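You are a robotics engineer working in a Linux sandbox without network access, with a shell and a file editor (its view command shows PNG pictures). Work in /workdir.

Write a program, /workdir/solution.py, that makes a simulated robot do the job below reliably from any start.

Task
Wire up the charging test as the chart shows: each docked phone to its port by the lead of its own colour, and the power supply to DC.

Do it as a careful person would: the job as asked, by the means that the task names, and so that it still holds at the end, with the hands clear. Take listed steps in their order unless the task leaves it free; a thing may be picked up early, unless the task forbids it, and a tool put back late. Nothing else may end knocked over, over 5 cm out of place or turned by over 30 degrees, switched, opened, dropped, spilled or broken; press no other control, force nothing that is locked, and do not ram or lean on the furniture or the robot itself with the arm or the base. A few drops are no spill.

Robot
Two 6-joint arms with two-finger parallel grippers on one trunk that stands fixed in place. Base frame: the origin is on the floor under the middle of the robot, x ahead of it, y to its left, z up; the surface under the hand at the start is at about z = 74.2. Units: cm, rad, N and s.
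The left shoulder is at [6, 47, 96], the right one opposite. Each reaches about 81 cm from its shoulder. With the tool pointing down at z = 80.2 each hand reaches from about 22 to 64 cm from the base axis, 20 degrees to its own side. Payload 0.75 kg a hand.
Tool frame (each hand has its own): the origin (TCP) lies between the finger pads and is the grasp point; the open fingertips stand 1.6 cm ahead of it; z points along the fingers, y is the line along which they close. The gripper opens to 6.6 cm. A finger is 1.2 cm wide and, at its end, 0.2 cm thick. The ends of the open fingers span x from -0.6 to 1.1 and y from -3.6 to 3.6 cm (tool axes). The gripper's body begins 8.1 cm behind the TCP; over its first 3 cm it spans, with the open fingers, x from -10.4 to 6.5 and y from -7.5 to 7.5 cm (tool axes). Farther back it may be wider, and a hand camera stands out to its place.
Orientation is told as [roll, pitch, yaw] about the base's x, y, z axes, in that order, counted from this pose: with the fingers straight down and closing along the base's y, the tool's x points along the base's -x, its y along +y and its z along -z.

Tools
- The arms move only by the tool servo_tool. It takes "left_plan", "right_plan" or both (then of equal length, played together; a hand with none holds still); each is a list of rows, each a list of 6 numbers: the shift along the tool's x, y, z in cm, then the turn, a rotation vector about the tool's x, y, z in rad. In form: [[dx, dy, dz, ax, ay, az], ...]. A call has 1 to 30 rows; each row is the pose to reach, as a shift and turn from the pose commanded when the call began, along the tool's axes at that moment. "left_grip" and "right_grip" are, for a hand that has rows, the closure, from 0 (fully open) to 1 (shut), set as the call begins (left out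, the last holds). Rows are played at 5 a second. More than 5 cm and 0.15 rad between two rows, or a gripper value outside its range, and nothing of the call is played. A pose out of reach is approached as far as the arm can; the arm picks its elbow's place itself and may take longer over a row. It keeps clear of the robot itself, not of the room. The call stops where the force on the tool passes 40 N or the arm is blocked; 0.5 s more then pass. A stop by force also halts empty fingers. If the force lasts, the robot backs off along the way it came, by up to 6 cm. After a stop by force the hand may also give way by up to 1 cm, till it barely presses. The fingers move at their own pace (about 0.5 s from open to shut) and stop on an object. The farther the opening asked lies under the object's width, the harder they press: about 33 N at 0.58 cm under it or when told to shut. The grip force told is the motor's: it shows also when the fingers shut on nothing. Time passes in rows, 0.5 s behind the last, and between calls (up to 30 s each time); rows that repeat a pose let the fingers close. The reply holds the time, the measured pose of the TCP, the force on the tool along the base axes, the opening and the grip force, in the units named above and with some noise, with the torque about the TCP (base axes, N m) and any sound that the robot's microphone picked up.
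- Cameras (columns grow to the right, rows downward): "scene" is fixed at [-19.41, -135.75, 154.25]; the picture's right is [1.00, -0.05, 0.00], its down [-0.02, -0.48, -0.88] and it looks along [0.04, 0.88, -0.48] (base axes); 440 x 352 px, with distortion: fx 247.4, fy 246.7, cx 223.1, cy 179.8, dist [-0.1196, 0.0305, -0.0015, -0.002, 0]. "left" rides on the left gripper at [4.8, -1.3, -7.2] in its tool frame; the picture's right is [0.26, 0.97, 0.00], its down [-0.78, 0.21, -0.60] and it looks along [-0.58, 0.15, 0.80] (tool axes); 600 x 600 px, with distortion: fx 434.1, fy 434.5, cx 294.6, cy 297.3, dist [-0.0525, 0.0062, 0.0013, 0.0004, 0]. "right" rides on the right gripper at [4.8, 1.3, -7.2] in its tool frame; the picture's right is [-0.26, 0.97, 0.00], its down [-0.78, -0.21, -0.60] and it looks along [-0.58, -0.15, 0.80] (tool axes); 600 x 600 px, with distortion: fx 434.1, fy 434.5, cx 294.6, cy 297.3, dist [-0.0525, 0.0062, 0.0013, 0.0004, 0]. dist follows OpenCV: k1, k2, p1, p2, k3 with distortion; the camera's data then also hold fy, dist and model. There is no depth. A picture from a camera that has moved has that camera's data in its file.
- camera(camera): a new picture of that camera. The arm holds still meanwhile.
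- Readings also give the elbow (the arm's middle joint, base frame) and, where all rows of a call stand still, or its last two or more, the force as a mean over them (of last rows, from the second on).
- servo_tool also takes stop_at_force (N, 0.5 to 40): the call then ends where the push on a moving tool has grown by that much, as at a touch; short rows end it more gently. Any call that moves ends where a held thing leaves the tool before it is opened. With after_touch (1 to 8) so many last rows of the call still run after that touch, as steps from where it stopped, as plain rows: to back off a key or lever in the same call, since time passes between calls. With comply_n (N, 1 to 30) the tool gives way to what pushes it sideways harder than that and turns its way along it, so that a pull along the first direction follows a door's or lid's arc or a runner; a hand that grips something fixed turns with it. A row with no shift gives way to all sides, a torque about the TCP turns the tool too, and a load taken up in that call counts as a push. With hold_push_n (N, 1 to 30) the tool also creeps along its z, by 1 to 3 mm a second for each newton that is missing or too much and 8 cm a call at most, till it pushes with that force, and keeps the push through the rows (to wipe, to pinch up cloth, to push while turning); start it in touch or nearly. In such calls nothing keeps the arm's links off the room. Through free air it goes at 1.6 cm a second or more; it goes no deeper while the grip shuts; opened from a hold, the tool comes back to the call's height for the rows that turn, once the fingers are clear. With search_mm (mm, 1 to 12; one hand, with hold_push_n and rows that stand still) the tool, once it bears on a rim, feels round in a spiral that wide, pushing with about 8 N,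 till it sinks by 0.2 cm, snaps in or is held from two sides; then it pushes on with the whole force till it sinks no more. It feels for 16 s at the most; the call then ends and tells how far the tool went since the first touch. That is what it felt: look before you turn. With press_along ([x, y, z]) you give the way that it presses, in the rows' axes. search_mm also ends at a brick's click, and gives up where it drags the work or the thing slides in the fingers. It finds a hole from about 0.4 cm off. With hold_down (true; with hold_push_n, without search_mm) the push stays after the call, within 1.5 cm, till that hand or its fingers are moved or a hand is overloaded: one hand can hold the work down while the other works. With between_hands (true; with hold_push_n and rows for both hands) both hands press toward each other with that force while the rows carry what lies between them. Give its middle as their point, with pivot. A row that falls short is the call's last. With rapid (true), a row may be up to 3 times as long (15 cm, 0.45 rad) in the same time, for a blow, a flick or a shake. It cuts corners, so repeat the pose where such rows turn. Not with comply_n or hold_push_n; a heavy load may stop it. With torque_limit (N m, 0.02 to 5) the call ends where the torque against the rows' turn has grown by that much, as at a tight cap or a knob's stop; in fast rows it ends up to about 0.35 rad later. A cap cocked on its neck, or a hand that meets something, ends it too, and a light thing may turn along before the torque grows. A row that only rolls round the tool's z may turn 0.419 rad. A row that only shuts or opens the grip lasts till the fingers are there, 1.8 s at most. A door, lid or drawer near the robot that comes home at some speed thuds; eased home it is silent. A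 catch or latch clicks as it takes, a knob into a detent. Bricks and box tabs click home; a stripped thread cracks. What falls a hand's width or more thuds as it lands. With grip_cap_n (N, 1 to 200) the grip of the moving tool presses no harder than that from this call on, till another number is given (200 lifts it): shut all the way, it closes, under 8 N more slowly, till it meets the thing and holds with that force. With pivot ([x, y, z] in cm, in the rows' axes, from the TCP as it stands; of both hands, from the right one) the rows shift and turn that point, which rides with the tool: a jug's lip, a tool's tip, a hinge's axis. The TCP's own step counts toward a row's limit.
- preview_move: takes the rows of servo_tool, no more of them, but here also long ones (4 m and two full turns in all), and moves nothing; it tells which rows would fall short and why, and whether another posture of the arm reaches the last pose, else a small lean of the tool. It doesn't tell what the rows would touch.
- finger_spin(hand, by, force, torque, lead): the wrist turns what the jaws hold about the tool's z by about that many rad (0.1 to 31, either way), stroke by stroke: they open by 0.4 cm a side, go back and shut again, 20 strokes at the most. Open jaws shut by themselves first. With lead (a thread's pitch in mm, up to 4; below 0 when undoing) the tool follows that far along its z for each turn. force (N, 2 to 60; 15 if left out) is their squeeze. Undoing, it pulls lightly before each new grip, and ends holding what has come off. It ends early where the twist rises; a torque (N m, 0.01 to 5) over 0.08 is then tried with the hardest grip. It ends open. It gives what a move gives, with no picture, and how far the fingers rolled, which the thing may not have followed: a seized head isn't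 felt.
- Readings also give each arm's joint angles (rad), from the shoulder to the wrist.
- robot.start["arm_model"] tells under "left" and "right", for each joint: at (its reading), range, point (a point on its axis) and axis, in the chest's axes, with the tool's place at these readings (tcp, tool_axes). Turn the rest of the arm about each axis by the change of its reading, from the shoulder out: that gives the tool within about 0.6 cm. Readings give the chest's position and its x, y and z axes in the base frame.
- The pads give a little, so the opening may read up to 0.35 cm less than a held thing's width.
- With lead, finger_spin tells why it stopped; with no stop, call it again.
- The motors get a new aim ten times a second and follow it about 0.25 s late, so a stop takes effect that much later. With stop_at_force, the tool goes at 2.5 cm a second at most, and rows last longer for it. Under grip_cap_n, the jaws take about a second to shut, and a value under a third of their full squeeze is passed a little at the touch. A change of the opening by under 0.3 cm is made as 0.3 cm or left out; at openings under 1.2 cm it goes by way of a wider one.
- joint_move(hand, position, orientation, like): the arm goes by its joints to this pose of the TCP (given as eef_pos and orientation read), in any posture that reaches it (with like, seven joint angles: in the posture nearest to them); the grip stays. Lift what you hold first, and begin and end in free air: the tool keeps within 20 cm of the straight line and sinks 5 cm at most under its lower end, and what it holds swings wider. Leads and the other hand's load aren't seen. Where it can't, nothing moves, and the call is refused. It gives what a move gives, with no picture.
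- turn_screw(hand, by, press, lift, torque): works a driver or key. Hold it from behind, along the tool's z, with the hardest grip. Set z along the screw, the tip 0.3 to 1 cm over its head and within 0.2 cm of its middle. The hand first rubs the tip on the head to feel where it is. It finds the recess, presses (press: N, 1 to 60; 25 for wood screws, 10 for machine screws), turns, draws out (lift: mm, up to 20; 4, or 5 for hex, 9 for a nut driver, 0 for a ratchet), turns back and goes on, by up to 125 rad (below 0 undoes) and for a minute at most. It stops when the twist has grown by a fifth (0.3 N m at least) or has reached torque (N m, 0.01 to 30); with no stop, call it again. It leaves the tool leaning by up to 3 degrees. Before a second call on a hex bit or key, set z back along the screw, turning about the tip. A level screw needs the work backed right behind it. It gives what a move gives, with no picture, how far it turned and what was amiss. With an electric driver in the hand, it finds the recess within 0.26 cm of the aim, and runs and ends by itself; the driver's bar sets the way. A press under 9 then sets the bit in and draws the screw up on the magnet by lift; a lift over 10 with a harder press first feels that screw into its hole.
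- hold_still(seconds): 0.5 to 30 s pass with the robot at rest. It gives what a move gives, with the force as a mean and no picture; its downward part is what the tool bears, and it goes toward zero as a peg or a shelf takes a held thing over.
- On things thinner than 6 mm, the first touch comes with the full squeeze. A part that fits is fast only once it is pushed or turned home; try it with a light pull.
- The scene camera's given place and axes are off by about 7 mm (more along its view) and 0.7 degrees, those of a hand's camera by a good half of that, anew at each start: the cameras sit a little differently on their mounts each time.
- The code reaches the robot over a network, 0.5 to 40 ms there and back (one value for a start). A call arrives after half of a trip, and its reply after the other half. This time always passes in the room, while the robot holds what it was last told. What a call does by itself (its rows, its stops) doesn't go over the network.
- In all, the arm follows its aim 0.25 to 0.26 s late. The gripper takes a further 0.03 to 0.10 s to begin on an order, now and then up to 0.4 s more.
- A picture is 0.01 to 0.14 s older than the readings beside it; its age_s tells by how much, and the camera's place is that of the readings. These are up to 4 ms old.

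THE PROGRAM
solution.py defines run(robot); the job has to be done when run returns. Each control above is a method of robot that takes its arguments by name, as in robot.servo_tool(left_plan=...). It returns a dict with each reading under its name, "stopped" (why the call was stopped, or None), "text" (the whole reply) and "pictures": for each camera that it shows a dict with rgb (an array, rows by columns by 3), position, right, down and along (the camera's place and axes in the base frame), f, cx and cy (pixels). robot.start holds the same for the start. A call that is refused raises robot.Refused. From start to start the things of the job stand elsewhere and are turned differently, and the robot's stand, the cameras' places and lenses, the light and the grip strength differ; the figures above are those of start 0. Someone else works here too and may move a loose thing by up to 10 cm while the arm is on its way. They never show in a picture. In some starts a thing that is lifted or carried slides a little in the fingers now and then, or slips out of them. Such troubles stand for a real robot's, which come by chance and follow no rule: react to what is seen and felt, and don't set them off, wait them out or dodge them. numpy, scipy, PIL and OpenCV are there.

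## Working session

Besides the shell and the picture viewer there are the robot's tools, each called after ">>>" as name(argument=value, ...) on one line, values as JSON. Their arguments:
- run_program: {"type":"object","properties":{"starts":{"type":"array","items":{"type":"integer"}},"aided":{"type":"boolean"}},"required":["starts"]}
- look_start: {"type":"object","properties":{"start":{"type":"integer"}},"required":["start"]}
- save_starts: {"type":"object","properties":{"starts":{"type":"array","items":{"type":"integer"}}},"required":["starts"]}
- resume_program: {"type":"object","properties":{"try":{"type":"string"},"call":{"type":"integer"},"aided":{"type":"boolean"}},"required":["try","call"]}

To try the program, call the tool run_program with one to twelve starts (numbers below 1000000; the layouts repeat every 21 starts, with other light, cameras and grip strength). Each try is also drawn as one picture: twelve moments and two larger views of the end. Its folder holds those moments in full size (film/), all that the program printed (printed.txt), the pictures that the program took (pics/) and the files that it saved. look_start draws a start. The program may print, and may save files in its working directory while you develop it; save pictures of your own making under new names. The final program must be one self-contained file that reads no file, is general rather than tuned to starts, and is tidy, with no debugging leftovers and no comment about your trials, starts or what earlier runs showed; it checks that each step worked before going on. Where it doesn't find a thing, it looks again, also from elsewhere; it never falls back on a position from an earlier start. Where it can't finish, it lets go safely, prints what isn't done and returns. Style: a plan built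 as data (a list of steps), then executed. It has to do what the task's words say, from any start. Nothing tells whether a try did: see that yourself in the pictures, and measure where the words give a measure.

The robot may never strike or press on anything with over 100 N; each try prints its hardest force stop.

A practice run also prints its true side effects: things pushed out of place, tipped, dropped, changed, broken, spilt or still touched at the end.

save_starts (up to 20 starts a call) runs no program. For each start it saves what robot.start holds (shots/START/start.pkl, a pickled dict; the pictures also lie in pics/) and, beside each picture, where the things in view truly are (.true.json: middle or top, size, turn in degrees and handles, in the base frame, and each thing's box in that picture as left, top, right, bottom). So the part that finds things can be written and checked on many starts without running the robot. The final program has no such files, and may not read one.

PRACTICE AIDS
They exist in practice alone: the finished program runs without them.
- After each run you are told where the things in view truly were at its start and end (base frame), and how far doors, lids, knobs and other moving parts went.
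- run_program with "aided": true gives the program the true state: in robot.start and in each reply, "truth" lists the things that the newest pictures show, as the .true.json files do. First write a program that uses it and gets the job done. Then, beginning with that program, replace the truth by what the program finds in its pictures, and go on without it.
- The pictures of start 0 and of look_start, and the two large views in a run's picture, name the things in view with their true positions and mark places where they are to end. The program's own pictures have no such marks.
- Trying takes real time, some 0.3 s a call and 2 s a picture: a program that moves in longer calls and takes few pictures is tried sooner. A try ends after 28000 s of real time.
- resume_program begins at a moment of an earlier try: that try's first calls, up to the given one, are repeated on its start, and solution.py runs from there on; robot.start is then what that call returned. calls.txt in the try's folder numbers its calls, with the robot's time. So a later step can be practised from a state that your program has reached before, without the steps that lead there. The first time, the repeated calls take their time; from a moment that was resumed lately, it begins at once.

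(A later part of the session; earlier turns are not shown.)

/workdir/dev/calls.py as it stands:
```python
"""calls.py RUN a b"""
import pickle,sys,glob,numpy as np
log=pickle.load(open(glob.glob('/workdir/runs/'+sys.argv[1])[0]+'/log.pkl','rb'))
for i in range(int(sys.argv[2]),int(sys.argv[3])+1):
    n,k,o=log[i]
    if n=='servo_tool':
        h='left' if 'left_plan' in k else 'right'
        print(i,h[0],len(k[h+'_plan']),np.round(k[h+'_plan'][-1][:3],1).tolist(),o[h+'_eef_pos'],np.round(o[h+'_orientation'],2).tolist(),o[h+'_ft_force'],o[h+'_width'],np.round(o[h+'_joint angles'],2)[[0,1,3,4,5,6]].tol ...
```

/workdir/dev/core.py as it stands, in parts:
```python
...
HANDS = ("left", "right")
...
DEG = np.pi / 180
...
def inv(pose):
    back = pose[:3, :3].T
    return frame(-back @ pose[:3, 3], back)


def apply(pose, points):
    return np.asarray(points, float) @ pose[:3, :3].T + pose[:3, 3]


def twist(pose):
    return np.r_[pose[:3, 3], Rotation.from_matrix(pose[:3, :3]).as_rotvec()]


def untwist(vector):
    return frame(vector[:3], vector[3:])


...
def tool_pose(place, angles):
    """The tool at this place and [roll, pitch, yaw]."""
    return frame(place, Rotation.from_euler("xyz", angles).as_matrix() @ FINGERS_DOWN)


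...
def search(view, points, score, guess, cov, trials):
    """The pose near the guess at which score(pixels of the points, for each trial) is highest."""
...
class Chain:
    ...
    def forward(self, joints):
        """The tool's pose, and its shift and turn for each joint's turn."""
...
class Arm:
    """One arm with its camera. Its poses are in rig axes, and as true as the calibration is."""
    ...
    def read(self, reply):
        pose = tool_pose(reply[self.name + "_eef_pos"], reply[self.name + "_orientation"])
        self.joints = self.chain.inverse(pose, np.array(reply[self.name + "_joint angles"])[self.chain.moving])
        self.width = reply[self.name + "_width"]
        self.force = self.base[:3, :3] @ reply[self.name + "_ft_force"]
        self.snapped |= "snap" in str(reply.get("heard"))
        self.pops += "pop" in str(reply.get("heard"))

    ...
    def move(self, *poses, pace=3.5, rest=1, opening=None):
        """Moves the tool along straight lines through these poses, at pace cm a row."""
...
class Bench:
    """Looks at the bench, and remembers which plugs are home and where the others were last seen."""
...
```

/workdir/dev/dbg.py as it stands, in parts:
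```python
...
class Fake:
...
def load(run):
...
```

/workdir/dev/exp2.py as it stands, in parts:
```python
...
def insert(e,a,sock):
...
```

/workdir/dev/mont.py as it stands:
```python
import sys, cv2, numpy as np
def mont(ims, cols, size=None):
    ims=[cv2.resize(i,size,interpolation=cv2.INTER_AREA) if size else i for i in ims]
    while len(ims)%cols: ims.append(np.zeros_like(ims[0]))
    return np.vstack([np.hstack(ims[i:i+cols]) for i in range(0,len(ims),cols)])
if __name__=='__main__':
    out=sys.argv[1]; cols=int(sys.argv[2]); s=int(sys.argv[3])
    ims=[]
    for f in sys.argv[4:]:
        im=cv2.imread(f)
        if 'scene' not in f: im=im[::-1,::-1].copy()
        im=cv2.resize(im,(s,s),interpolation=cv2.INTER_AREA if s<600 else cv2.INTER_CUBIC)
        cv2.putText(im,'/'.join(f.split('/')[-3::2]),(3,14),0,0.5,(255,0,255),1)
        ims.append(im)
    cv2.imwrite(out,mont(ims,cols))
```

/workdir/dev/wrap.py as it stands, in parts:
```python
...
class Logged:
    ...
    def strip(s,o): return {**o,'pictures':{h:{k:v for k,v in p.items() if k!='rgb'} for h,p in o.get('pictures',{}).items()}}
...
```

```bash
cd /workdir/dev; awk '$1>=17 && $1<=30' ../runs/039_start70/out.txt | sed 's/  */ /g' | cut -c1-200;  python3 show.py 039_start70 3 500 19-26
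```

```text
 19 == STEP green wide plug into port 4 DRAW OUT
 19 pick left tilt 30 spot [0.6 0. ] gap 0.7 drag 3.0 [-1.29 -3.5 3.14 0. 0. 0. ]
 22 fit green wide plug wide 0.0 moved [ 0. 0. -0. 0. 0. 0.] 
 22 fit green wide plug wide 0.0 moved [ 0. 0. -0. 0. 0. 0.] 
 22 fit green wide plug wide 0.0 moved [ 0. -0. -0. 0. 0. 0.] 
 22 fit green wide plug wide 0.0 moved [ 0. -0. -0. 0. 0. 0.] 
 22 fit green wide plug wide 0.0 moved [-0. 0. -0. 0. 0. 0.] 
 22 fit green wide plug wide 0.0 moved [ 0. -0. 0. 0. 0. 0.] 
 22 fit green wide plug wide 0.0 moved [ 0. -0. -0. 0. 0. 0.] 
 22 fit green wide plug wide 0.0 moved [-0. -0. -0. 0. 0. 0.] 
 24 !! drawing out the green slim plug: it is not where it was seen
 26 seat green wide plug [-0.05 0.09 0.02] 0.72
 28 seat red slim plug [-0.01 -0.11 0.01] 0.75
 30 SEAT? green slim plug [-0.5 0. 0. ] 0.0
[19, 22, 26]
```

View /workdir/dev/z.png

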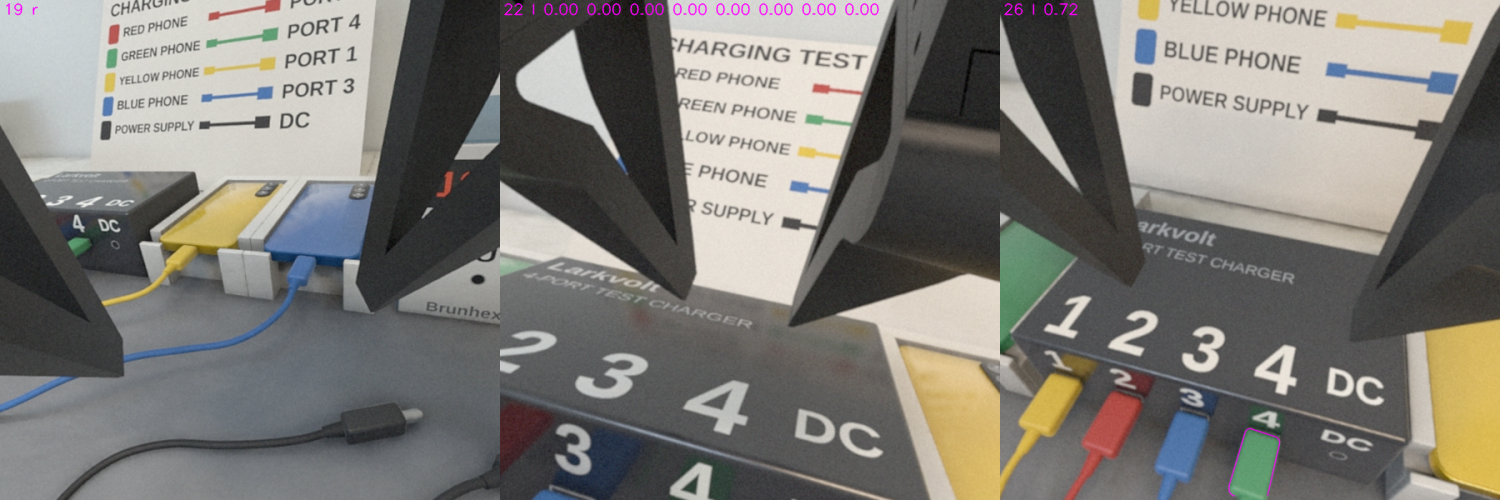

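```bash
cd /workdir/dev; python3 calls.py 039_start70 20 25 j; python3 calls.py 037_start70 372 381 j
```

```text
20 r 10 [9.8, -17.3, -21.6] [29.07, -41.75, 99.48] [0.09, 0.03, -0.04] [0.0, -0.2, -2.2] 6.61 [0.14, -0.37, 2.17, 0.1, 1.36, 0.16]  
21 l 16 [-16.4, -37.1, 16.4] [50.46, 5.45, 85.31] [0.03, -0.72, -0.05] [-2.9, 4.8, 1.7] 3.11 [0.92, 0.76, 1.27, -0.82, 0.8, 1.38]  
23 l 4 [0.0, 0.0, 0.0] [50.48, 5.22, 85.34] [0.02, -0.73, -0.05] [-0.2, 0.4, 0.7] 3.89 [0.92, 0.76, 1.27, -0.82, 0.79, 1.38]  
24 l 8 [-6.0, -0.4, -8.5] [49.57, 4.61, 94.27] [0.07, -0.88, -0.09] [2.6, -4.8, -0.5] 3.89 [0.99, 0.63, 1.27, -0.95, 0.92, 1.41]  
25 l 8 [5.6, 2.4, 4.2] [49.15, 7.35, 88.79] [0.02, -0.22, -0.02] [-6.1, 6.2, -0.1] 6.61 [0.8, 0.82, 0.87, -0.17, 1.31, 0.82]  
372 l 1 [-0.2, 0.1, 0.1] [46.32, 5.64, 78.98] [-0.03, -0.57, -0.06] [-3.1, 4.1, 0.9] 1.57 [0.94, 0.78, 1.41, -0.7, 0.66, 1.36]  
373 l 1 [-0.2, -0.0, 0.1] [46.46, 5.5, 79.05] [-0.04, -0.57, -0.06] [-3.7, 3.7, 1.7] 1.57 [0.93, 0.78, 1.4, -0.69, 0.66, 1.36]  
374 l 2 [-1.0, 0.9, 0.3] [46.5, 5.5, 79.04] [-0.03, -0.57, -0.06] [-9.9, 6.9, 4.3] 1.57 [0.94, 0.79, 1.39, -0.7, 0.67, 1.35]  
375 l 2 [-1.0, 0.9, 0.4] [46.73, 5.6, 79.03] [-0.02, -0.58, -0.07] [-11.0, 3.0, 2.4] 1.57 [0.93, 0.79, 1.39, -0.7, 0.67, 1.35]  
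376 l 2 [-1.2, 0.9, 0.5] [46.84, 5.65, 79.05] [-0.02, -0.58, -0.07] [-13.3, 3.3, 0.9] 1.57 [0.93, 0.79, 1.39, -0.7, 0.67, 1.35]  
377 l 5 [-0.8, 0.7, 0.3] [47.25, 5.67, 79.05] [-0.02, -0.58, -0.08] [-14.4, 1.7, 1.3] 1.57 [0.92, 0.8, 1.38, -0.7, 0.67, 1.33] snap 
378 l 5 [3.6, -3.2, -1.4] [47.31, 5.61, 79.07] [-0.02, -0.58, -0.07] [-1.3, 2.9, 0.3] 1.57 [0.92, 0.8, 1.37, -0.7, 0.67, 1.34]  
379 l 4 [0.0, 0.0, 0.0] [47.19, 5.62, 78.97] [-0.02, -0.58, -0.08] [-2.2, 3.4, 0.4] 2.38 [0.92, 0.8, 1.37, -0.69, 0.68, 1.33]  
380 l 8 [-2.7, -0.1, -7.8] [45.33, 5.87, 85.66] [0.01, -0.57, -0.08] [2.0, -3.3, -2.7] 2.38 [0.96, 0.65, 1.4, -0.61, 0.81, 1.24]  
381 l 6 [-1.0, 2.1, 1.1] [46.77, 7.86, 86.59] [0.02, -0.05, -0.03] [-6.0, 6.9, -0.5] 6.58 [0.78, 0.85, 0.88, -0.04, 1.39, 0.76]  
```

```bash
cd /workdir/dev; cat > t41.py <<'E'
"""aim against readings at camera calls with an open hand"""
from dbg import *
import core as C
def drift(run):
    log=pickle.load(open(f'{run}/log.pkl','rb'))
    st={**log[0][2],'pictures':{h:{**log[0][2]['pictures'][h],'rgb':np.full((600,600,3),90,np.uint8)} for h in HANDS}}
    b=C.Bench(Fake(st)); aim={a.name:a.chain.forward(a.joints)[0] for a in b.arms}; out={h:[] for h in HANDS}
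    for i,(name,k,o) in enumerate(log):
        for a in b.arms:
            if name=='servo_tool' and a.name+'_plan' in k:
                a.read(o); aim[a.name]=a.chain.forward(a.joints)[0] if o['stopped'] else aim[a.name]@untwist(np.array(k[a.name+'_plan'][-1]))
            if name=='joint_move' and k['hand']==a.name: a.read(o); aim[a.name]=a.chain.forward(a.joints)[0]; print('reset',i)
            if name=='camera' and k['camera']==a.name and a.width>6:
                a.read(o); p=a.chain.forward(a.joints)[0]; out[a.name].append((i,*(p-aim[a.name])[:3,3],*twist(p@inv(aim[a.name]))[3:]))
    return {h:np.array(v) for h,v in out.items()}
if __name__=='__main__':
    for run in sorted(glob.glob('/workdir/runs/'+sys.argv[1])):
        try: d=drift(run)
        except Exception as e: continue
        if len(sys.argv)>2: print(d[sys.argv[2]][::int(sys.argv[3])]); continue
        print(run.split('/')[-1],*['%s first %s last %s'%(h[0],np.median(v[:6,1:],0),np.median(v[-6:,1:],0)) for h,v in d.items()])
E
python3 t41.py 037_start70 left 4 | head -40
```

```text
(no output)
```

```bash
cd /workdir/dev; sed -i 's/except Exception as e: continue/except FileNotFoundError: continue/' t41.py; python3 t41.py 037_start70 left 4 | head -40
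```

```text
Traceback (most recent call last):
  File "/workdir/dev/t41.py", line 18, in <module>
    try: d=drift(run)
           ~~~~~^^^^^
  File "/workdir/dev/t41.py", line 14, in drift
    a.read(o); p=a.chain.forward(a.joints)[0]; out[a.name].append((i,*(p-aim[a.name])[:3,3],*twist(p@inv(aim[a.name]))[3:]))
    ~~~~~~^^^
  File "/workdir/dev/core.py", line 543, in read
    pose = tool_pose(reply[self.name + "_eef_pos"], reply[self.name + "_orientation"])
                     ~~~~~^^^^^^^^^^^^^^^^^^^^^^^^
KeyError: 'left_eef_pos'
```

```bash
cd /workdir/dev; sed -i 's/                a.read(o); p=a.chain/                p=a.chain/' t41.py; python3 t41.py 037_start70 left 5 | head -40
```

```text
[[   3.     -0.09   -0.25    0.06   -0.      0.     -0.  ]
 [  55.     -0.08    0.3     0.07    0.01    0.      0.  ]
 [ 217.     -0.3    -0.25   -0.03   -0.      0.     -0.  ]
 [ 312.     -0.19    0.02   -0.21    0.01    0.     -0.  ]
 [ 386.      0.23   -0.24   -0.23    0.      0.      0.  ]
 [ 457.      1.36    0.04    0.94    0.     -0.      0.  ]
 [ 667.      1.47    0.07    1.22    0.      0.      0.  ]
 [ 677.      1.7     0.25    1.      0.01   -0.      0.  ]
 [ 697.      1.51    0.11    1.31    0.01    0.     -0.  ]
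 [ 765.      1.39    0.07    1.22    0.     -0.01   -0.  ]
 [ 805.      1.96   -0.53   -1.09    0.01   -0.16   -0.  ]
 [ 825.      2.29   -0.4     2.4     0.     -0.16   -0.  ]
 [ 835.      2.25   -0.44    2.4     0.01   -0.17   -0.01]
 [ 849.      1.8    -0.13   -1.17    0.01   -0.17   -0.01]
 [ 859.      1.69   -0.67   -1.29   -0.01   -0.17   -0.01]
 [ 879.      2.4    -0.5     2.36    0.01   -0.17   -0.01]
 [ 893.      1.78   -0.56    0.78    0.01   -0.16   -0.01]
 [ 903.      1.69   -0.18   -1.64    0.02   -0.17   -0.01]
 [ 923.      2.41   -0.47    2.45    0.01   -0.16   -0.01]
 [ 933.      2.55   -0.49    2.22    0.01   -0.16   -0.01]
 [1019.      2.48   -0.48    2.35    0.01   -0.17   -0.01]
 [1029.      2.47   -0.56    1.91    0.01   -0.16   -0.01]
 [1045.      1.63   -0.3     0.73    0.01   -0.17   -0.01]
 [1065.      2.46   -0.68    2.57    0.01   -0.16   -0.01]
 [1075.      2.37   -0.5     2.27    0.01   -0.17   -0.01]
 [1091.      1.57   -0.42    0.82    0.01   -0.17   -0.01]
 [1101.      1.8    -0.79    0.98   -0.     -0.16   -0.01]
 [1121.      2.58   -0.56    1.58    0.01   -0.15   -0.01]
 [1131.      2.35   -0.51    2.25    0.01   -0.16   -0.01]
 [1147.      1.75   -0.61    0.49    0.01   -0.16   -0.01]
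 [1157.      1.71   -0.38   -1.29    0.01   -0.18   -0.01]
 [1177.      2.36   -0.5     2.34    0.     -0.16   -0.01]
 [1187.      2.64   -0.42    2.14    0.01   -0.16   -0.01]]
```

```bash
cd /workdir/dev; cat > t42.py <<'E'
from dbg import *
import core as C
run=sys.argv[1]; lo,hi=map(int,sys.argv[2:4])
log=pickle.load(open(f'/workdir/runs/{run}/log.pkl','rb'))
st={**log[0][2],'pictures':{h:{**log[0][2]['pictures'][h],'rgb':np.full((600,600,3),90,np.uint8)} for h in HANDS}}
b=C.Bench(Fake(st)); aim={a.name:a.chain.forward(a.joints)[0] for a in b.arms}
for i,(name,k,o) in enumerate(log):
    for a in b.arms:
        if name=='servo_tool' and a.name+'_plan' in k:
            a.read(o); p=a.chain.forward(a.joints)[0]; aim[a.name]=p if o['stopped'] else aim[a.name]@untwist(np.array(k[a.name+'_plan'][-1]))
            if lo<=i<=hi: print(i,a.name[0],len(k[a.name+'_plan']),'t%.1f'%o['t'],p[:3,3],'off',(p-aim[a.name])[:3,3],twist(p@inv(aim[a.name]))[3:],o[a.name+'_ft_force'],o[a.name+'_width'],a.joints,[l[:200] for l in o['text'].split('\n') if not l.startswith(('left','right','t:','chest'))])
E
python3 t42.py 037_start70 386 408 | sed 's/  */ /g'; python3 t41.py '03[1-7]_start*' | sed 's/  */ /g' | awk '{print}' | python3 -c "
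import sys,re
for l in sys.stdin:
    if l.startswith('reset'): print(l.strip()); continue
    v=[float(x) for x in re.findall(r'-?\d+\.\d*',l)]
    import numpy as np; v=np.array(v).reshape(4,6)
    if np.abs(v[:,:3]).max()>.55 or np.abs(v[:,3:]).max()>.025: print(l.split()[0],'L',v[1],'R',v[3])
"
```

```text
387 l 7 t485.0 [34.1 28.83 80.35] off [ 0.35 -0.18 0.49] [-0.01 -0.01 0. ] [0.7, -0.9, 2.1] 1.37 [ 0.67 0.23 2.27 -0.32 0.52 1.17] []
388 l 3 t486.1 [33.98 28.64 77.54] off [ 0.29 -0.3 0.5 ] [-0.01 -0.01 0. ] [0.2, 0.2, 2.1] 1.37 [ 0.67 0.31 2.28 -0.36 0.43 1.22] []
389 l 2 t487.1 [33.66 28.87 76.88] off [ 0.27 -0.36 0.44] [-0.01 -0.01 -0. ] [1.1, 0.4, 2.9] 1.37 [ 0.67 0.33 2.29 -0.38 0.41 1.23] []
390 l 3 t488.2 [33.64 28.89 75.99] off [ 0.25 -0.37 0.6 ] [-0.01 -0.01 -0. ] [-3.5, 1.6, 10.7] 1.34 [ 0.67 0.36 2.29 -0.41 0.39 1.26] []
391 l 4 t489.7 [33.62 28.75 76.01] off [ 0.23 -0.51 0.62] [-0.01 -0.01 -0. ] [-1.1, -0.4, 9.1] 0.22 [ 0.67 0.36 2.29 -0.4 0.38 1.26] []
392 l 1 t490.5 [33.48 28.91 76. ] off [ 0.08 -0.36 -0.05] [-0. -0. -0.] [2.6, -0.5, -0.3] 0.22 [ 0.67 0.36 2.29 -0.39 0.39 1.25] []
393 l 2 t491.5 [32.1 28.7 76.01] off [ 0.3 -0.09 -0.07] [0. 0. 0.01] [3.8, -2.7, -2.6] 0.22 [ 0.71 0.34 2.32 -0.41 0.4 1.31] []
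394 l 2 t492.4 [30.52 28.31 75.99] off [ 0.32 -0. -0.12] [0.01 0. 0.01] [3.5, -2.2, -1.9] 0.22 [ 0.75 0.33 2.35 -0.43 0.39 1.38] []
395 l 2 t493.4 [28.91 27.82 75.98] off [ 0.32 -0.02 -0.16] [0.01 0. 0.01] [3.7, -2.5, -1.5] 0.22 [ 0.81 0.32 2.38 -0.45 0.38 1.45] []
396 l 2 t494.3 [27.41 27.24 75.98] off [ 0.42 -0.12 -0.19] [ 0.01 -0.01 0.01] [3.0, -2.2, -0.7] 0.22 [ 0.86 0.3 2.41 -0.48 0.38 1.53] []
397 l 2 t495.3 [25.71 26.69 76.02] off [ 0.33 -0.2 -0.18] [ 0.01 0. -0. ] [2.3, -2.2, -2.3] 0.22 [ 0.92 0.29 2.43 -0.46 0.38 1.56] []
398 l 2 t496.0 [25.21 26.47 76.04] off [ 1.44 0.05 -0.19] [0. 0. 0.] [2.6, -1.6, -2.9] 0.22 [ 0.94 0.29 2.43 -0.46 0.38 1.59] []
399 l 8 t498.2 [25.05 27.23 84.78] off [ 0.98 0.62 -0.5 ] [ 0.02 0. -0. ] [-0.2, -0.1, -4.1] 0.22 [ 0.94 -0.02 2.41 -0.3 0.71 1.39] []
400 l 6 t499.9 [25.34 29.5 78.3 ] off [ 1.44 -0.22 0.51] [-0.01 -0.01 -0. ] [0.6, -0.3, 1.9] 0.22 [ 0.88 0.17 2.49 -0.42 0.46 1.84] []
401 l 6 t501.2 [24.58 29.71 76.72] off [ 2.23 -0.17 1.46] [-0. -0.02 0.01] [1.4, -0.4, 1.7] 0.22 [ 0.89 0.22 2.52 -0.49 0.4 1.95] []
402 l 4 t502.8 [24.42 29.68 76.62] off [ 2.07 -0.2 1.36] [-0.01 -0.01 -0. ] [0.4, -0.2, 1.9] 1.01 [ 0.9 0.23 2.52 -0.49 0.39 1.94] []
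403 l 8 t504.9 [25.52 29.81 85.44] off [1.43 0.32 0.73] [ 0.02 0.01 -0. ] [0.1, -0.1, -3.3] 1.01 [ 0.87 -0.07 2.43 -0.29 0.76 1.68] []
404 l 9 t507.5 [29.72 36.79 88.86] off [1.51 0.06 1.16] [-0. -0. -0.] [-3.2, 1.3, -0.5] 6.55 [ 0.43 -0.16 2.37 -0.04 0.91 0.4 ] []
406 l 12 t511.9 [33.04 30.11 81.41] off [ 2.08 -0.13 1.57] [-0.01 -0.02 0. ] [0.4, -0.5, 0.5] 2.66 [ 0.89 0.18 2.51 -1.39 0.56 2.36] []
408 l 3 t513.3 [32.86 30.25 78.54] off [ 2.14 -0.3 1.54] [-0.01 -0.02 0. ] [0.3, 0.3, 1.4] 2.66 [ 0.86 0.28 2.55 -1.74 0.51 2.61] []
032_start33 L [ 0.01  0.03  0.16 -0.    0.    0.  ] R [-0.11  0.12 -0.62  0.    0.01  0.  ]
034_start60 L [-0.2   0.14  0.01 -0.    0.01  0.  ] R [-0.12  0.04 -0.63  0.    0.01 -0.  ]Traceback (most recent call last):
  File "/workdir/dev/t41.py", line 18, in <module>
    try: d=drift(run)
           ~~~~~^^^^^
  File "/workdir/dev/t41.py", line 6, in drift
    st={**log[0][2],'pictures':{h:{**log[0][2]['pictures'][h],'rgb':np.full((600,600,3),90,np.uint8)} for h in HANDS}}
                                     ~~~~~~~~~~~~~~~~~~~~~^^^
KeyError: 'left'
```

```bash
cd /workdir/dev; python3 - <<'E'
import pickle
log=pickle.load(open('/workdir/runs/037_start70/log.pkl','rb'))
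o=log[398][2]; print(o['text']); print(o.keys())
E
python3 t42.py 037_start70 765 806 | sed 's/  */ /g' | cut -c1-150 | awk 'NR<=14'; sed -i 's/except FileNotFoundError/except (FileNotFoundError,KeyError)/' t41.py;  python3 t41.py '0[23][0-9]_start*' | sed 's/  */ /g' | python3 -c "
import sys,re,numpy as np
n=0
for l in sys.stdin:
    if l.startswith('reset'): print(l.strip()); continue
    v=[float(x) for x in re.findall(r'-?\d+\.\d*',l)]; n+=1
    if len(v)!=24: continue
    v=np.array(v).reshape(4,6)
    if np.abs(v[:,:3]).max()>.7 or np.abs(v[:,3:]).max()>.025: print(l.split()[0],'L',v[1],'R',v[3])
print(n)
"
```

```text
t: 496.0
left_eef_pos: [25.21, 26.47, 76.04]
left_orientation: [-0.004, -0.183, 0.229]
left_ft_force: [2.6, -1.6, -2.9]
left_moment: [-0.04, 0.02, 0.04]
left_width: 0.22
left_grasp_force: 33.1
left_joint angles: [0.935, 0.286, 0.0, 2.435, -0.461, 0.38, 1.588]
left_elbow: [14.4, 35.6, 123.1]
left hand out of reach, approached as far as the arm can: row 1 (row 1: the arm would meet the robot's body; short by 0.3 cm and 0.0 rad)
right_eef_pos: [29.53, -41.23, 100.02]
right_orientation: [0.085, 0.014, -0.033]
right_ft_force: [3.8, 0.0, -0.1]
right_moment: [-0.07, -0.07, 0.0]
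right_width: 6.61
right_grasp_force: 0.1
right_joint angles: [0.168, -0.37, 0.0, 2.149, 0.089, 1.36, 0.183]
right_elbow: [0.8, -47.89, 126.12]
left joints allow a turn about the tool's z of: [0.0, -0.349]
chest position: [0.0, -0.01, 95.99]
chest axes: [[1.0, 0.0, 0.0], [0.0, 1.0, 0.0], [0.0, 0.0, 1.0]]
dict_keys(['stopped', 'text', 't', 'left_eef_pos', 'left_orientation', 'left_ft_force', 'left_moment', 'left_width', 'left_grasp_force', 'left_joint angles', 'left_elbow', 'left hand out of reach, approached as far as the arm can', 'right_eef_pos', 'right_orientation', 'right_ft_force', 'right_moment', 'right_width', 'right_grasp_force', 'right_joint angles', 'right_elbow', "left joints allow a turn about the tool's z of", 'chest position', 'chest axes', 'pictures'])
766 l 15 t966.1 [32.78 28.12 81.42] off [1.73 0.26 1.38] [ 0.01 -0.01 0. ] [-2.2, 3.1, 1.7] 2.69 [ 0.95 0.41 2.08 -0.68 1.06 2.48] []
768 l 4 t967.8 [32.89 27.7 79.07] off [ 1.97 -0.25 1.5 ] [-0. -0.02 -0. ] [0.8, -1.6, 1.5] 2.69 [ 0.91 0.41 2.12 -0.66 0.88 2.43] []
770 l 3 t969.2 [30.76 28.41 77.26] off [1.84 0.03 1.03] [ 0.01 -0.01 0. ] [2.2, -2.7, -2.0] 2.69 [ 0.9 0.41 2.19 -0.59 0.79 2.4 ] []
771 l 2 t970.1 [30.78 28.34 76.84] off [1.67 0.35 1.38] [ 0.01 -0.01 0.01] [-1.8, 1.8, 2.1] 2.69 [ 0.9 0.42 2.19 -0.59 0.78 2.41] []
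772 l 1 t970.9 [30.89 28.18 76.5 ] off [1.71 0.36 1.44] [ 0.01 -0.01 0.01] [-1.9, 2.2, 1.5] 2.69 [ 0.9 0.44 2.18 -0.59 0.77 2.42] []
773 l 4 t972.8 [30.98 28.13 76.46] off [1.8 0.31 1.4 ] [ 0.01 -0.01 0. ] [-3.2, 4.1, 3.1] 1.18 [ 0.9 0.44 2.18 -0.6 0.77 2.41] []
774 l 5 t974.4 [30.79 28.29 80.58] off [1.51 0.4 0.56] [0.02 0.01 0. ] [-0.4, 0.0, -3.1] 1.18 [ 0.9 0.32 2.17 -0.53 0.89 2.32] []
776 l 19 t978.9 [42.37 -4.97 83.42] off [1.92 0.39 0.94] [ 0.01 -0. 0.01] [-3.0, 6.9, 0.2] 1.18 [ 1.14 0.99 0.87 -0.71 1.07 1.4 ] []
778 l 4 t980.7 [44.72 -5.17 80.39] off [1.76 0.23 0.89] [ 0.01 -0. 0. ] [-3.8, 8.2, 1.0] 1.18 [ 1.1 1.1 0.76 -0.7 1.05 1.36] []
779 l 2 t981.6 [45.75 -5.46 79.52] off [1.48 0.14 0.88] [ 0.01 -0. -0. ] [-5.1, 9.1, 1.2] 1.18 [ 1.09 1.16 0.67 -0.68 1.06 1.32] []
781 l 1 t982.7 [45.83 -5.56 79.54] off [ 1.33 -0.04 0.9 ] [ 0.01 -0. -0. ] [-5.7, 9.0, 1.9] 1.18 [ 1.09 1.17 0.65 -0.68 1.07 1.31] []
782 l 2 t983.6 [44.81 -4.9 77.96] off [ 1.83 0.64 -0.67] [0.04 0.01 0.01] [4.8, -8.1, -1.6] 1.18 [ 1.1 1.16 0.72 -0.7 1.05 1.35] []
783 l 5 t985.1 [42.26 -4.95 80.17] off [ 1.82 0.44 -0.79] [0.03 0.01 0.01] [3.3, -8.8, -3.2] 1.18 [ 1.14 1.05 0.86 -0.71 1.05 1.41] []
785 l 3 t986.6 [44.56 -5.12 80.48] off [1.7 0.23 0.91] [ 0.01 -0. 0. ] [-3.9, 8.3, 1.7] 1.18 [ 1.1 1.08 0.78 -0.67 1.04 1.35] []
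023_start6 L [ 0.12 -0.42 -0.07 -0.01  0.01 -0.01] R [-15.17 -40.82   6.45   0.18  -0.12   0.27]
029_start6 L [-0.2  -0.06  0.36 -0.01 -0.   -0.  ] R [-0.3   0.19 -0.8  -0.    0.02 -0.  ]
037_start70 L [ 2.43 -0.49  2.28  0.01 -0.16 -0.01] R [ 0.   -0.13 -0.17  0.01  0.    0.  ]
72
```

```bash
cd /workdir/dev; python3 - <<'E'
import pickle,glob,collections,re
keys=collections.Counter(); ex={}
for run in sorted(glob.glob('/workdir/runs/0[23][0-9]_start*')):
    try: log=pickle.load(open(run+'/log.pkl','rb'))
    except FileNotFoundError: continue
    for i,(n,k,o) in enumerate(log[1:],1):
        for key in o:
            kk=re.sub('left|right','H',key); keys[kk]+=1; ex[kk]=o[key]
            if 'out of reach' in key and run.split('/')[-1]>='029': print(run.split('/')[-1],i,key[0],len(k.get('left_plan',k.get('right_plan'))),o[key.split()[0]+'_eef_pos'],str(o[key])[:130])
for k,v in keys.items(): print(v,k,'=>',str(ex[k])[:80].replace('\n',' ') if v<3000 else '')
E
```

```text
037_start70 398 l 2 [25.21, 26.47, 76.04] row 1 (row 1: the arm would meet the robot's body; short by 0.3 cm and 0.0 rad)
037_start70 401 l 6 [24.58, 29.71, 76.72] row 4 (row 4: the arm would meet the robot's body; short by 0.7 cm and 0.0 rad)
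037_start70 796 l 5 [46.48, -3.95, 88.32] row 3 (row 3: joint 2 at its end (1 is at the shoulder); short by 0.5 cm and 0.087 rad)
037_start79 230 l 5 [23.7, 22.4, 76.18] row 4 (row 4: the arm would meet the robot's body; short by 0.5 cm and 0.0 rad)
40501 stopped => 
40501 text => 
31222 t => 
62444 H_eef_pos => 
62444 H_orientation => 
62444 H_ft_force => 
62444 H_moment => 
62444 H_width => 
62444 H_grasp_force => 
62444 H_joint angles => 
62444 H_elbow => 
31220 H joints allow a turn about the tool's z of => 
31222 chest position => 
31222 chest axes => 
40501 pictures => 
9279 taken => 
9898 H_mean force => 
60 H hand out of reach, approached as far as the arm can => row 4 (row 4: the arm would meet the robot's body; short by 0.5 cm and 0.0 rad)
722 heard => snap
2631 stops so far => 9, the hardest at 45 N
9 stopped in row 2 (H hand) => the force on the tool passed its limit at 40 N (the readings are from after the 
5 stopped in row 3 (H hand) => the force on the tool passed its limit at 40 N (the readings are from after the 
1 stopped in row 11 (H hand) => the force on the tool passed its limit at 40 N (the readings are from after the 
1 stopped in row 6 (H hand) => the force on the tool passed its limit at 71 N (the readings are from after the 
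202 truth => [{'name': 'red lead', 'centre': [41.8, 20.5, 76.0], 'corners': [[51.0, 12.4, 77.
5 stopped in row 4 (H hand) => the force on the tool passed its limit at 40 N (the readings are from after the 
1 stopped in row 1 (H hand) => the force on the tool passed its limit at 40 N (the readings are from after the 
1 stopped in row 9 (H hand) => the held thing left the tool; the commanded pose is now the measured one
1 stopped in row 5 (H hand) => the arm was blocked; the commanded pose is now the measured one
```

```bash
cd /workdir; cat > solution.py <<'E'
import sys; sys.path.insert(0,'/workdir/dev')
from core import *
import re,pickle
def run(robot):
    out=[]
    for name in HANDS:
        a=Arm(robot,name)
        for y in ((5,25,45) if name=='left' else (25,)):
            for tilt,yaw in ((0,0),(10,0),(30,0),(45,0),(30,45),(30,-45),(10,-75),(10,60)):
                a.move(tool_pose((38,a.side*y,90),(0,0,0))) if (tilt,yaw)==(0,0) else None
                for z in (76,84):
                    xs=np.arange(38,11,-1.0)
                    rows=[twist(inv(a.aimed)@tool_pose((x,a.side*y,z),(0,-tilt*DEG,a.side*yaw*DEG))).tolist() for x in xs]
                    try: t=robot.preview_move(**{name+'_plan':rows})['text']
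                    except robot.Refused as e: t=str(e)
                    if not out: print(t[:600])
                    out.append((name,y,tilt,yaw,z,t))
    pickle.dump(out,open('prev.pkl','wb'))
E
```

```text
(no output)
```

>>> run_program(starts=[70])

```text
start 70: the program ran to its end; ended at 11 s after 68 calls; force stops 0; side effects: none; picture: runs/040_start70/film.png
truly, at the start (base frame, cm): red lead middle [28.5, 8.8, 74.5]; red slim plug middle [37.0, 18.0, 74.6], turned -63.0 degrees; red wide plug middle [40.4, 8.4, 74.6], turned -70.0 degrees; green lead middle [24.5, 29.1, 74.4]; green slim plug middle [34.7, 35.2, 74.6], turned -81.0 degrees; green wide plug middle [36.2, 26.4, 74.6], turned -81.0 degrees; yellow lead middle [30.8, 24.7, 74.4]; yellow slim plug middle [40.0, 32.3, 74.6], turned -73.0 degrees; yellow wide plug middle [42.8, 23.7, 74.6], turned -73.0 degrees; blue lead middle [33.3, 10.0, 74.5]; blue slim plug middle [44.8, 12.6, 74.6], turned -100.0 degrees; blue wide plug middle [43.4, 3.6, 74.6], turned -98.0 degrees; black lead middle [33.0, -5.1, 74.4]; black round plug middle [45.0, -4.5, 74.7], turned -109.0 degrees; black round plug middle [42.1, -13.0, 74.7], turned -109.0 degrees; docked phone middle [56.1, -4.4, 77.6], turned -90.0 degrees
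truly, at the end (base frame, cm): red lead middle [28.5, 8.8, 74.5]; red slim plug middle [37.0, 18.0, 74.6], turned -63.0 degrees; red wide plug middle [40.4, 8.4, 74.6], turned -70.0 degrees; green lead middle [24.5, 29.1, 74.4]; green slim plug middle [34.7, 35.2, 74.6], turned -81.0 degrees; green wide plug middle [36.2, 26.4, 74.6], turned -81.0 degrees; yellow lead middle [30.8, 24.7, 74.4]; yellow slim plug middle [40.0, 32.3, 74.6], turned -73.0 degrees; yellow wide plug middle [42.8, 23.7, 74.6], turned -73.0 degrees; blue lead middle [33.3, 10.0, 74.5]; blue slim plug middle [44.8, 12.6, 74.6], turned -100.0 degrees; blue wide plug middle [43.4, 3.6, 74.6], turned -98.0 degrees; black lead middle [33.0, -5.1, 74.4]; black round plug middle [42.1, -13.0, 74.7], turned -109.0 degrees; speaker cover middle [34.9, 55.3, 75.6], turned -90.0 degrees; phone battery middle [42.9, 57.1, 75.7], turned -90.0 degrees
left hand would fall short: row 19, 20, 21, 22, 23, 24, 25, 26, 27 (row 19: the arm would meet the robot's body; short by 0.7 cm and 0.0 rad; no clear posture reaches the last pose from here)
```

```bash
cd /workdir/dev; cat > t43.py <<'E'
from dbg import *
import re
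st=pickle.load(open('/workdir/runs/037_start70/log.pkl','rb'))[0][2]
st={**st,'pictures':{h:{**st['pictures'][h],'rgb':np.full((600,600,3),90,np.uint8)} for h in HANDS}}
A={h:Arm(Fake(st),h) for h in HANDS}
print(A['left'].chain.points, A['left'].chain.wrist)
for name,y,tilt,yaw,z,t in pickle.load(open('/workdir/runs/040_start70/prev.pkl','rb')):
    m=re.search(r'\(row (\d+): ([^;]*); short by ([\d.]+) cm and ([\d.]+)',t); a=A[name]
    if not m: print(name[0],y,tilt,yaw,z,t[:40]); continue
    x=39-int(m[1])+float(m[3]); p=tool_pose((x,a.side*y,z),(0,-tilt*DEG,a.side*yaw*DEG))
    w=apply(p,a.chain.wrist); cam=(p@a.mount)[:3,3]
    print(name[0],y,tilt,yaw,z,'x %.1f'%x,m[2][-12:],'wrist',w.round(1),'d %.1f'%np.linalg.norm((w-a.chain.points[0])[:2]),'cam',cam.round(1))
E
python3 t43.py | sed 's/  */ /g'
```

```text
[[ 5.98 47.01 91.2 ]
 [ 5.98 47.01 96. ]
 [ 7.23 46.07 126.55]
 [ 23.09 34.13 128.91]
 [ 31.02 28.16 130.09]
 [ 30.89 28.23 119.61]] [ -0. 0. -19.97]
l 5 0 0 76 x 20.7 robot's body wrist [20.7 5. 96. ] d 44.5 cam [15.9 3.7 83.2]
l 5 0 0 84 every row is in reach
l 5 10 0 76 x 21.4 robot's body wrist [17.9 5. 95.7] d 43.7 cam [15.4 3.7 82.3]
l 5 10 0 84 every row is in reach
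l 5 30 0 76 x 27.1 robot's body wrist [17.1 5. 93.3] d 43.5 cam [19.3 3.7 79.8]
l 5 30 0 84 every row is in reach
l 5 45 0 76 x 29.2 robot's body wrist [15.1 5. 90.1] d 43.0 cam [20.7 3.7 77.7]
l 5 45 0 84 every row is in reach
l 5 30 45 76 x 51.7 he other arm wrist [44.6 -2.1 93.3] d 62.5 cam [47.1 -1.4 79.8]
l 5 30 45 84 x 43.9 he other arm wrist [ 36.8 -2.1 101.3] d 58.0 cam [39.3 -1.4 87.8]
l 5 30 -45 76 x 26.5 robot's body wrist [19.4 12.1 93.3] d 37.5 cam [20.1 9.6 79.8]
l 5 30 -45 84 every row is in reach
l 5 10 -75 76 x 25.0 robot's body wrist [24.1 8.3 95.7] d 42.7 cam [22.2 10.5 82.3]
l 5 10 -75 84 every row is in reach
l 5 10 60 76 x 51.3 he other arm wrist [49.6 2. 95.7] d 62.7 cam [49.4 -0.9 82.3]
l 5 10 60 84 x 43.7 he other arm wrist [ 42. 2. 103.7] d 57.6 cam [41.8 -0.9 90.3]
l 25 0 0 76 x 20.8 robot's body wrist [20.8 25. 96. ] d 26.5 cam [16. 23.7 83.2]
l 25 0 0 84 every row is in reach
l 25 10 0 76 x 21.7 robot's body wrist [18.2 25. 95.7] d 25.2 cam [15.7 23.7 82.3]
l 25 10 0 84 every row is in reach
l 25 30 0 76 x 27.5 robot's body wrist [17.5 25. 93.3] d 24.9 cam [19.7 23.7 79.8]
l 25 30 0 84 every row is in reach
l 25 45 0 76 x 29.2 robot's body wrist [15.1 25. 90.1] d 23.8 cam [20.7 23.7 77.7]
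l 25 45 0 84 every row is in reach
l 25 30 45 76 x 26.5 robot's body wrist [19.4 17.9 93.3] d 32.0 cam [21.9 18.6 79.8]
l 25 30 45 84 every row is in reach
l 25 30 -45 76 x 38.6 this posture wrist [31.5 32.1 93.3] d 29.6 cam [32.2 29.6 79.8]
l 25 30 -45 84 every row is in reach
l 25 10 -75 76 x 25.1 robot's body wrist [24.2 28.3 95.7] d 26.1 cam [22.3 30.5 82.3]
l 25 10 -75 84 every row is in reach
l 25 10 60 76 x 25.1 robot's body wrist [23.4 22. 95.7] d 30.5 cam [23.2 19.1 82.3]
l 25 10 60 84 every row is in reach
l 45 0 0 76 x 24.0 robot's body wrist [24. 45. 96.] d 18.1 cam [19.2 43.7 83.2]
l 45 0 0 84 x 18.9 robot's body wrist [ 18.9 45. 104. ] d 13.1 cam [14.1 43.7 91.2]
l 45 10 0 76 x 25.7 robot's body wrist [22.2 45. 95.7] d 16.4 cam [19.7 43.7 82.3]
l 45 10 0 84 x 20.3 robot's body wrist [ 16.8 45. 103.7] d 11.0 cam [14.3 43.7 90.3]
l 45 30 0 76 x 39.9 this posture wrist [29.9 45. 93.3] d 24.0 cam [32.1 43.7 79.8]
l 45 30 0 84 x 24.4 robot's body wrist [ 14.4 45. 101.3] d 8.7 cam [16.6 43.7 87.8]
l 45 45 0 76 x 42.6 this posture wrist [28.5 45. 90.1] d 22.6 cam [34.1 43.7 77.7]
l 45 45 0 84 x 38.9 this posture wrist [24.8 45. 98.1] d 18.9 cam [30.4 43.7 85.7]
l 45 30 45 76 x 27.6 robot's body wrist [20.5 37.9 93.3] d 17.2 cam [23. 38.6 79.8]
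l 45 30 45 84 x 24.0 robot's body wrist [ 16.9 37.9 101.3] d 14.2 cam [19.4 38.6 87.8]
l 45 30 -45 76 x 27.5 robot's body wrist [20.4 52.1 93.3] d 15.3 cam [21.1 49.6 79.8]
l 45 30 -45 84 x 23.9 robot's body wrist [ 16.8 52.1 101.3] d 12.0 cam [17.5 49.6 87.8]
l 45 10 -75 76 x 26.0 robot's body wrist [25.1 48.3 95.7] d 19.2 cam [23.2 50.5 82.3]
l 45 10 -75 84 x 22.6 robot's body wrist [ 21.7 48.3 103.7] d 15.8 cam [19.8 50.5 90.3]
l 45 10 60 76 x 26.0 robot's body wrist [24.3 42. 95.7] d 19.0 cam [24.1 39.1 82.3]
l 45 10 60 84 x 22.5 robot's body wrist [ 20.8 42. 103.7] d 15.6 cam [20.6 39.1 90.3]
r 25 0 0 76 x 23.0 robot's body wrist [ 23. -25. 96.] d 27.8 cam [ 18.2 -23.7 83.3]
r 25 0 0 84 x 18.6 robot's body wrist [ 18.6 -25. 104. ] d 25.4 cam [ 13.8 -23.7 91.3]
r 25 10 0 76 x 25.2 robot's body wrist [ 21.7 -25. 95.7] d 27.0 cam [ 19.2 -23.7 82.3]
r 25 10 0 84 x 18.5 robot's body wrist [ 15. -25. 103.7] d 23.8 cam [ 12.5 -23.7 90.3]
r 25 30 0 76 x 27.2 robot's body wrist [ 17.2 -25. 93.3] d 24.7 cam [ 19.4 -23.7 79.9]
r 25 30 0 84 x 18.3 robot's body wrist [ 8.3 -25. 101.3] d 22.1 cam [ 10.5 -23.7 87.9]
r 25 45 0 76 x 29.7 robot's body wrist [ 15.6 -25. 90.1] d 24.0 cam [ 21.2 -23.7 77.8]
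r 25 45 0 84 x 18.2 robot's body wrist [ 4.1 -25. 98.1] d 22.1 cam [ 9.7 -23.7 85.8]
r 25 30 45 76 x 26.9 robot's body wrist [ 19.8 -17.9 93.3] d 32.2 cam [ 22.3 -18.6 79.9]
r 25 30 45 84 x 20.9 robot's body wrist [ 13.8 -17.9 101.3] d 30.1 cam [ 16.3 -18.6 87.9]
r 25 30 -45 76 x 40.5 this posture wrist [ 33.4 -32.1 93.3] d 31.2 cam [ 34.1 -29.6 79.9]
r 25 30 -45 84 x 20.8 robot's body wrist [ 13.7 -32.1 101.3] d 16.8 cam [ 14.4 -29.6 87.9]
r 25 10 -75 76 x 25.4 robot's body wrist [ 24.5 -28.3 95.7] d 26.3 cam [ 22.6 -30.4 82.3]
r 25 10 -75 84 x 21.4 robot's body wrist [ 20.5 -28.3 103.7] d 23.6 cam [ 18.6 -30.4 90.3]
r 25 10 60 76 x 25.5 robot's body wrist [ 23.8 -22. 95.7] d 30.7 cam [ 23.6 -19.2 82.3]
r 25 10 60 84 x 21.2 robot's body wrist [ 19.5 -22. 103.7] d 28.4 cam [ 19.3 -19.2 90.3]
```

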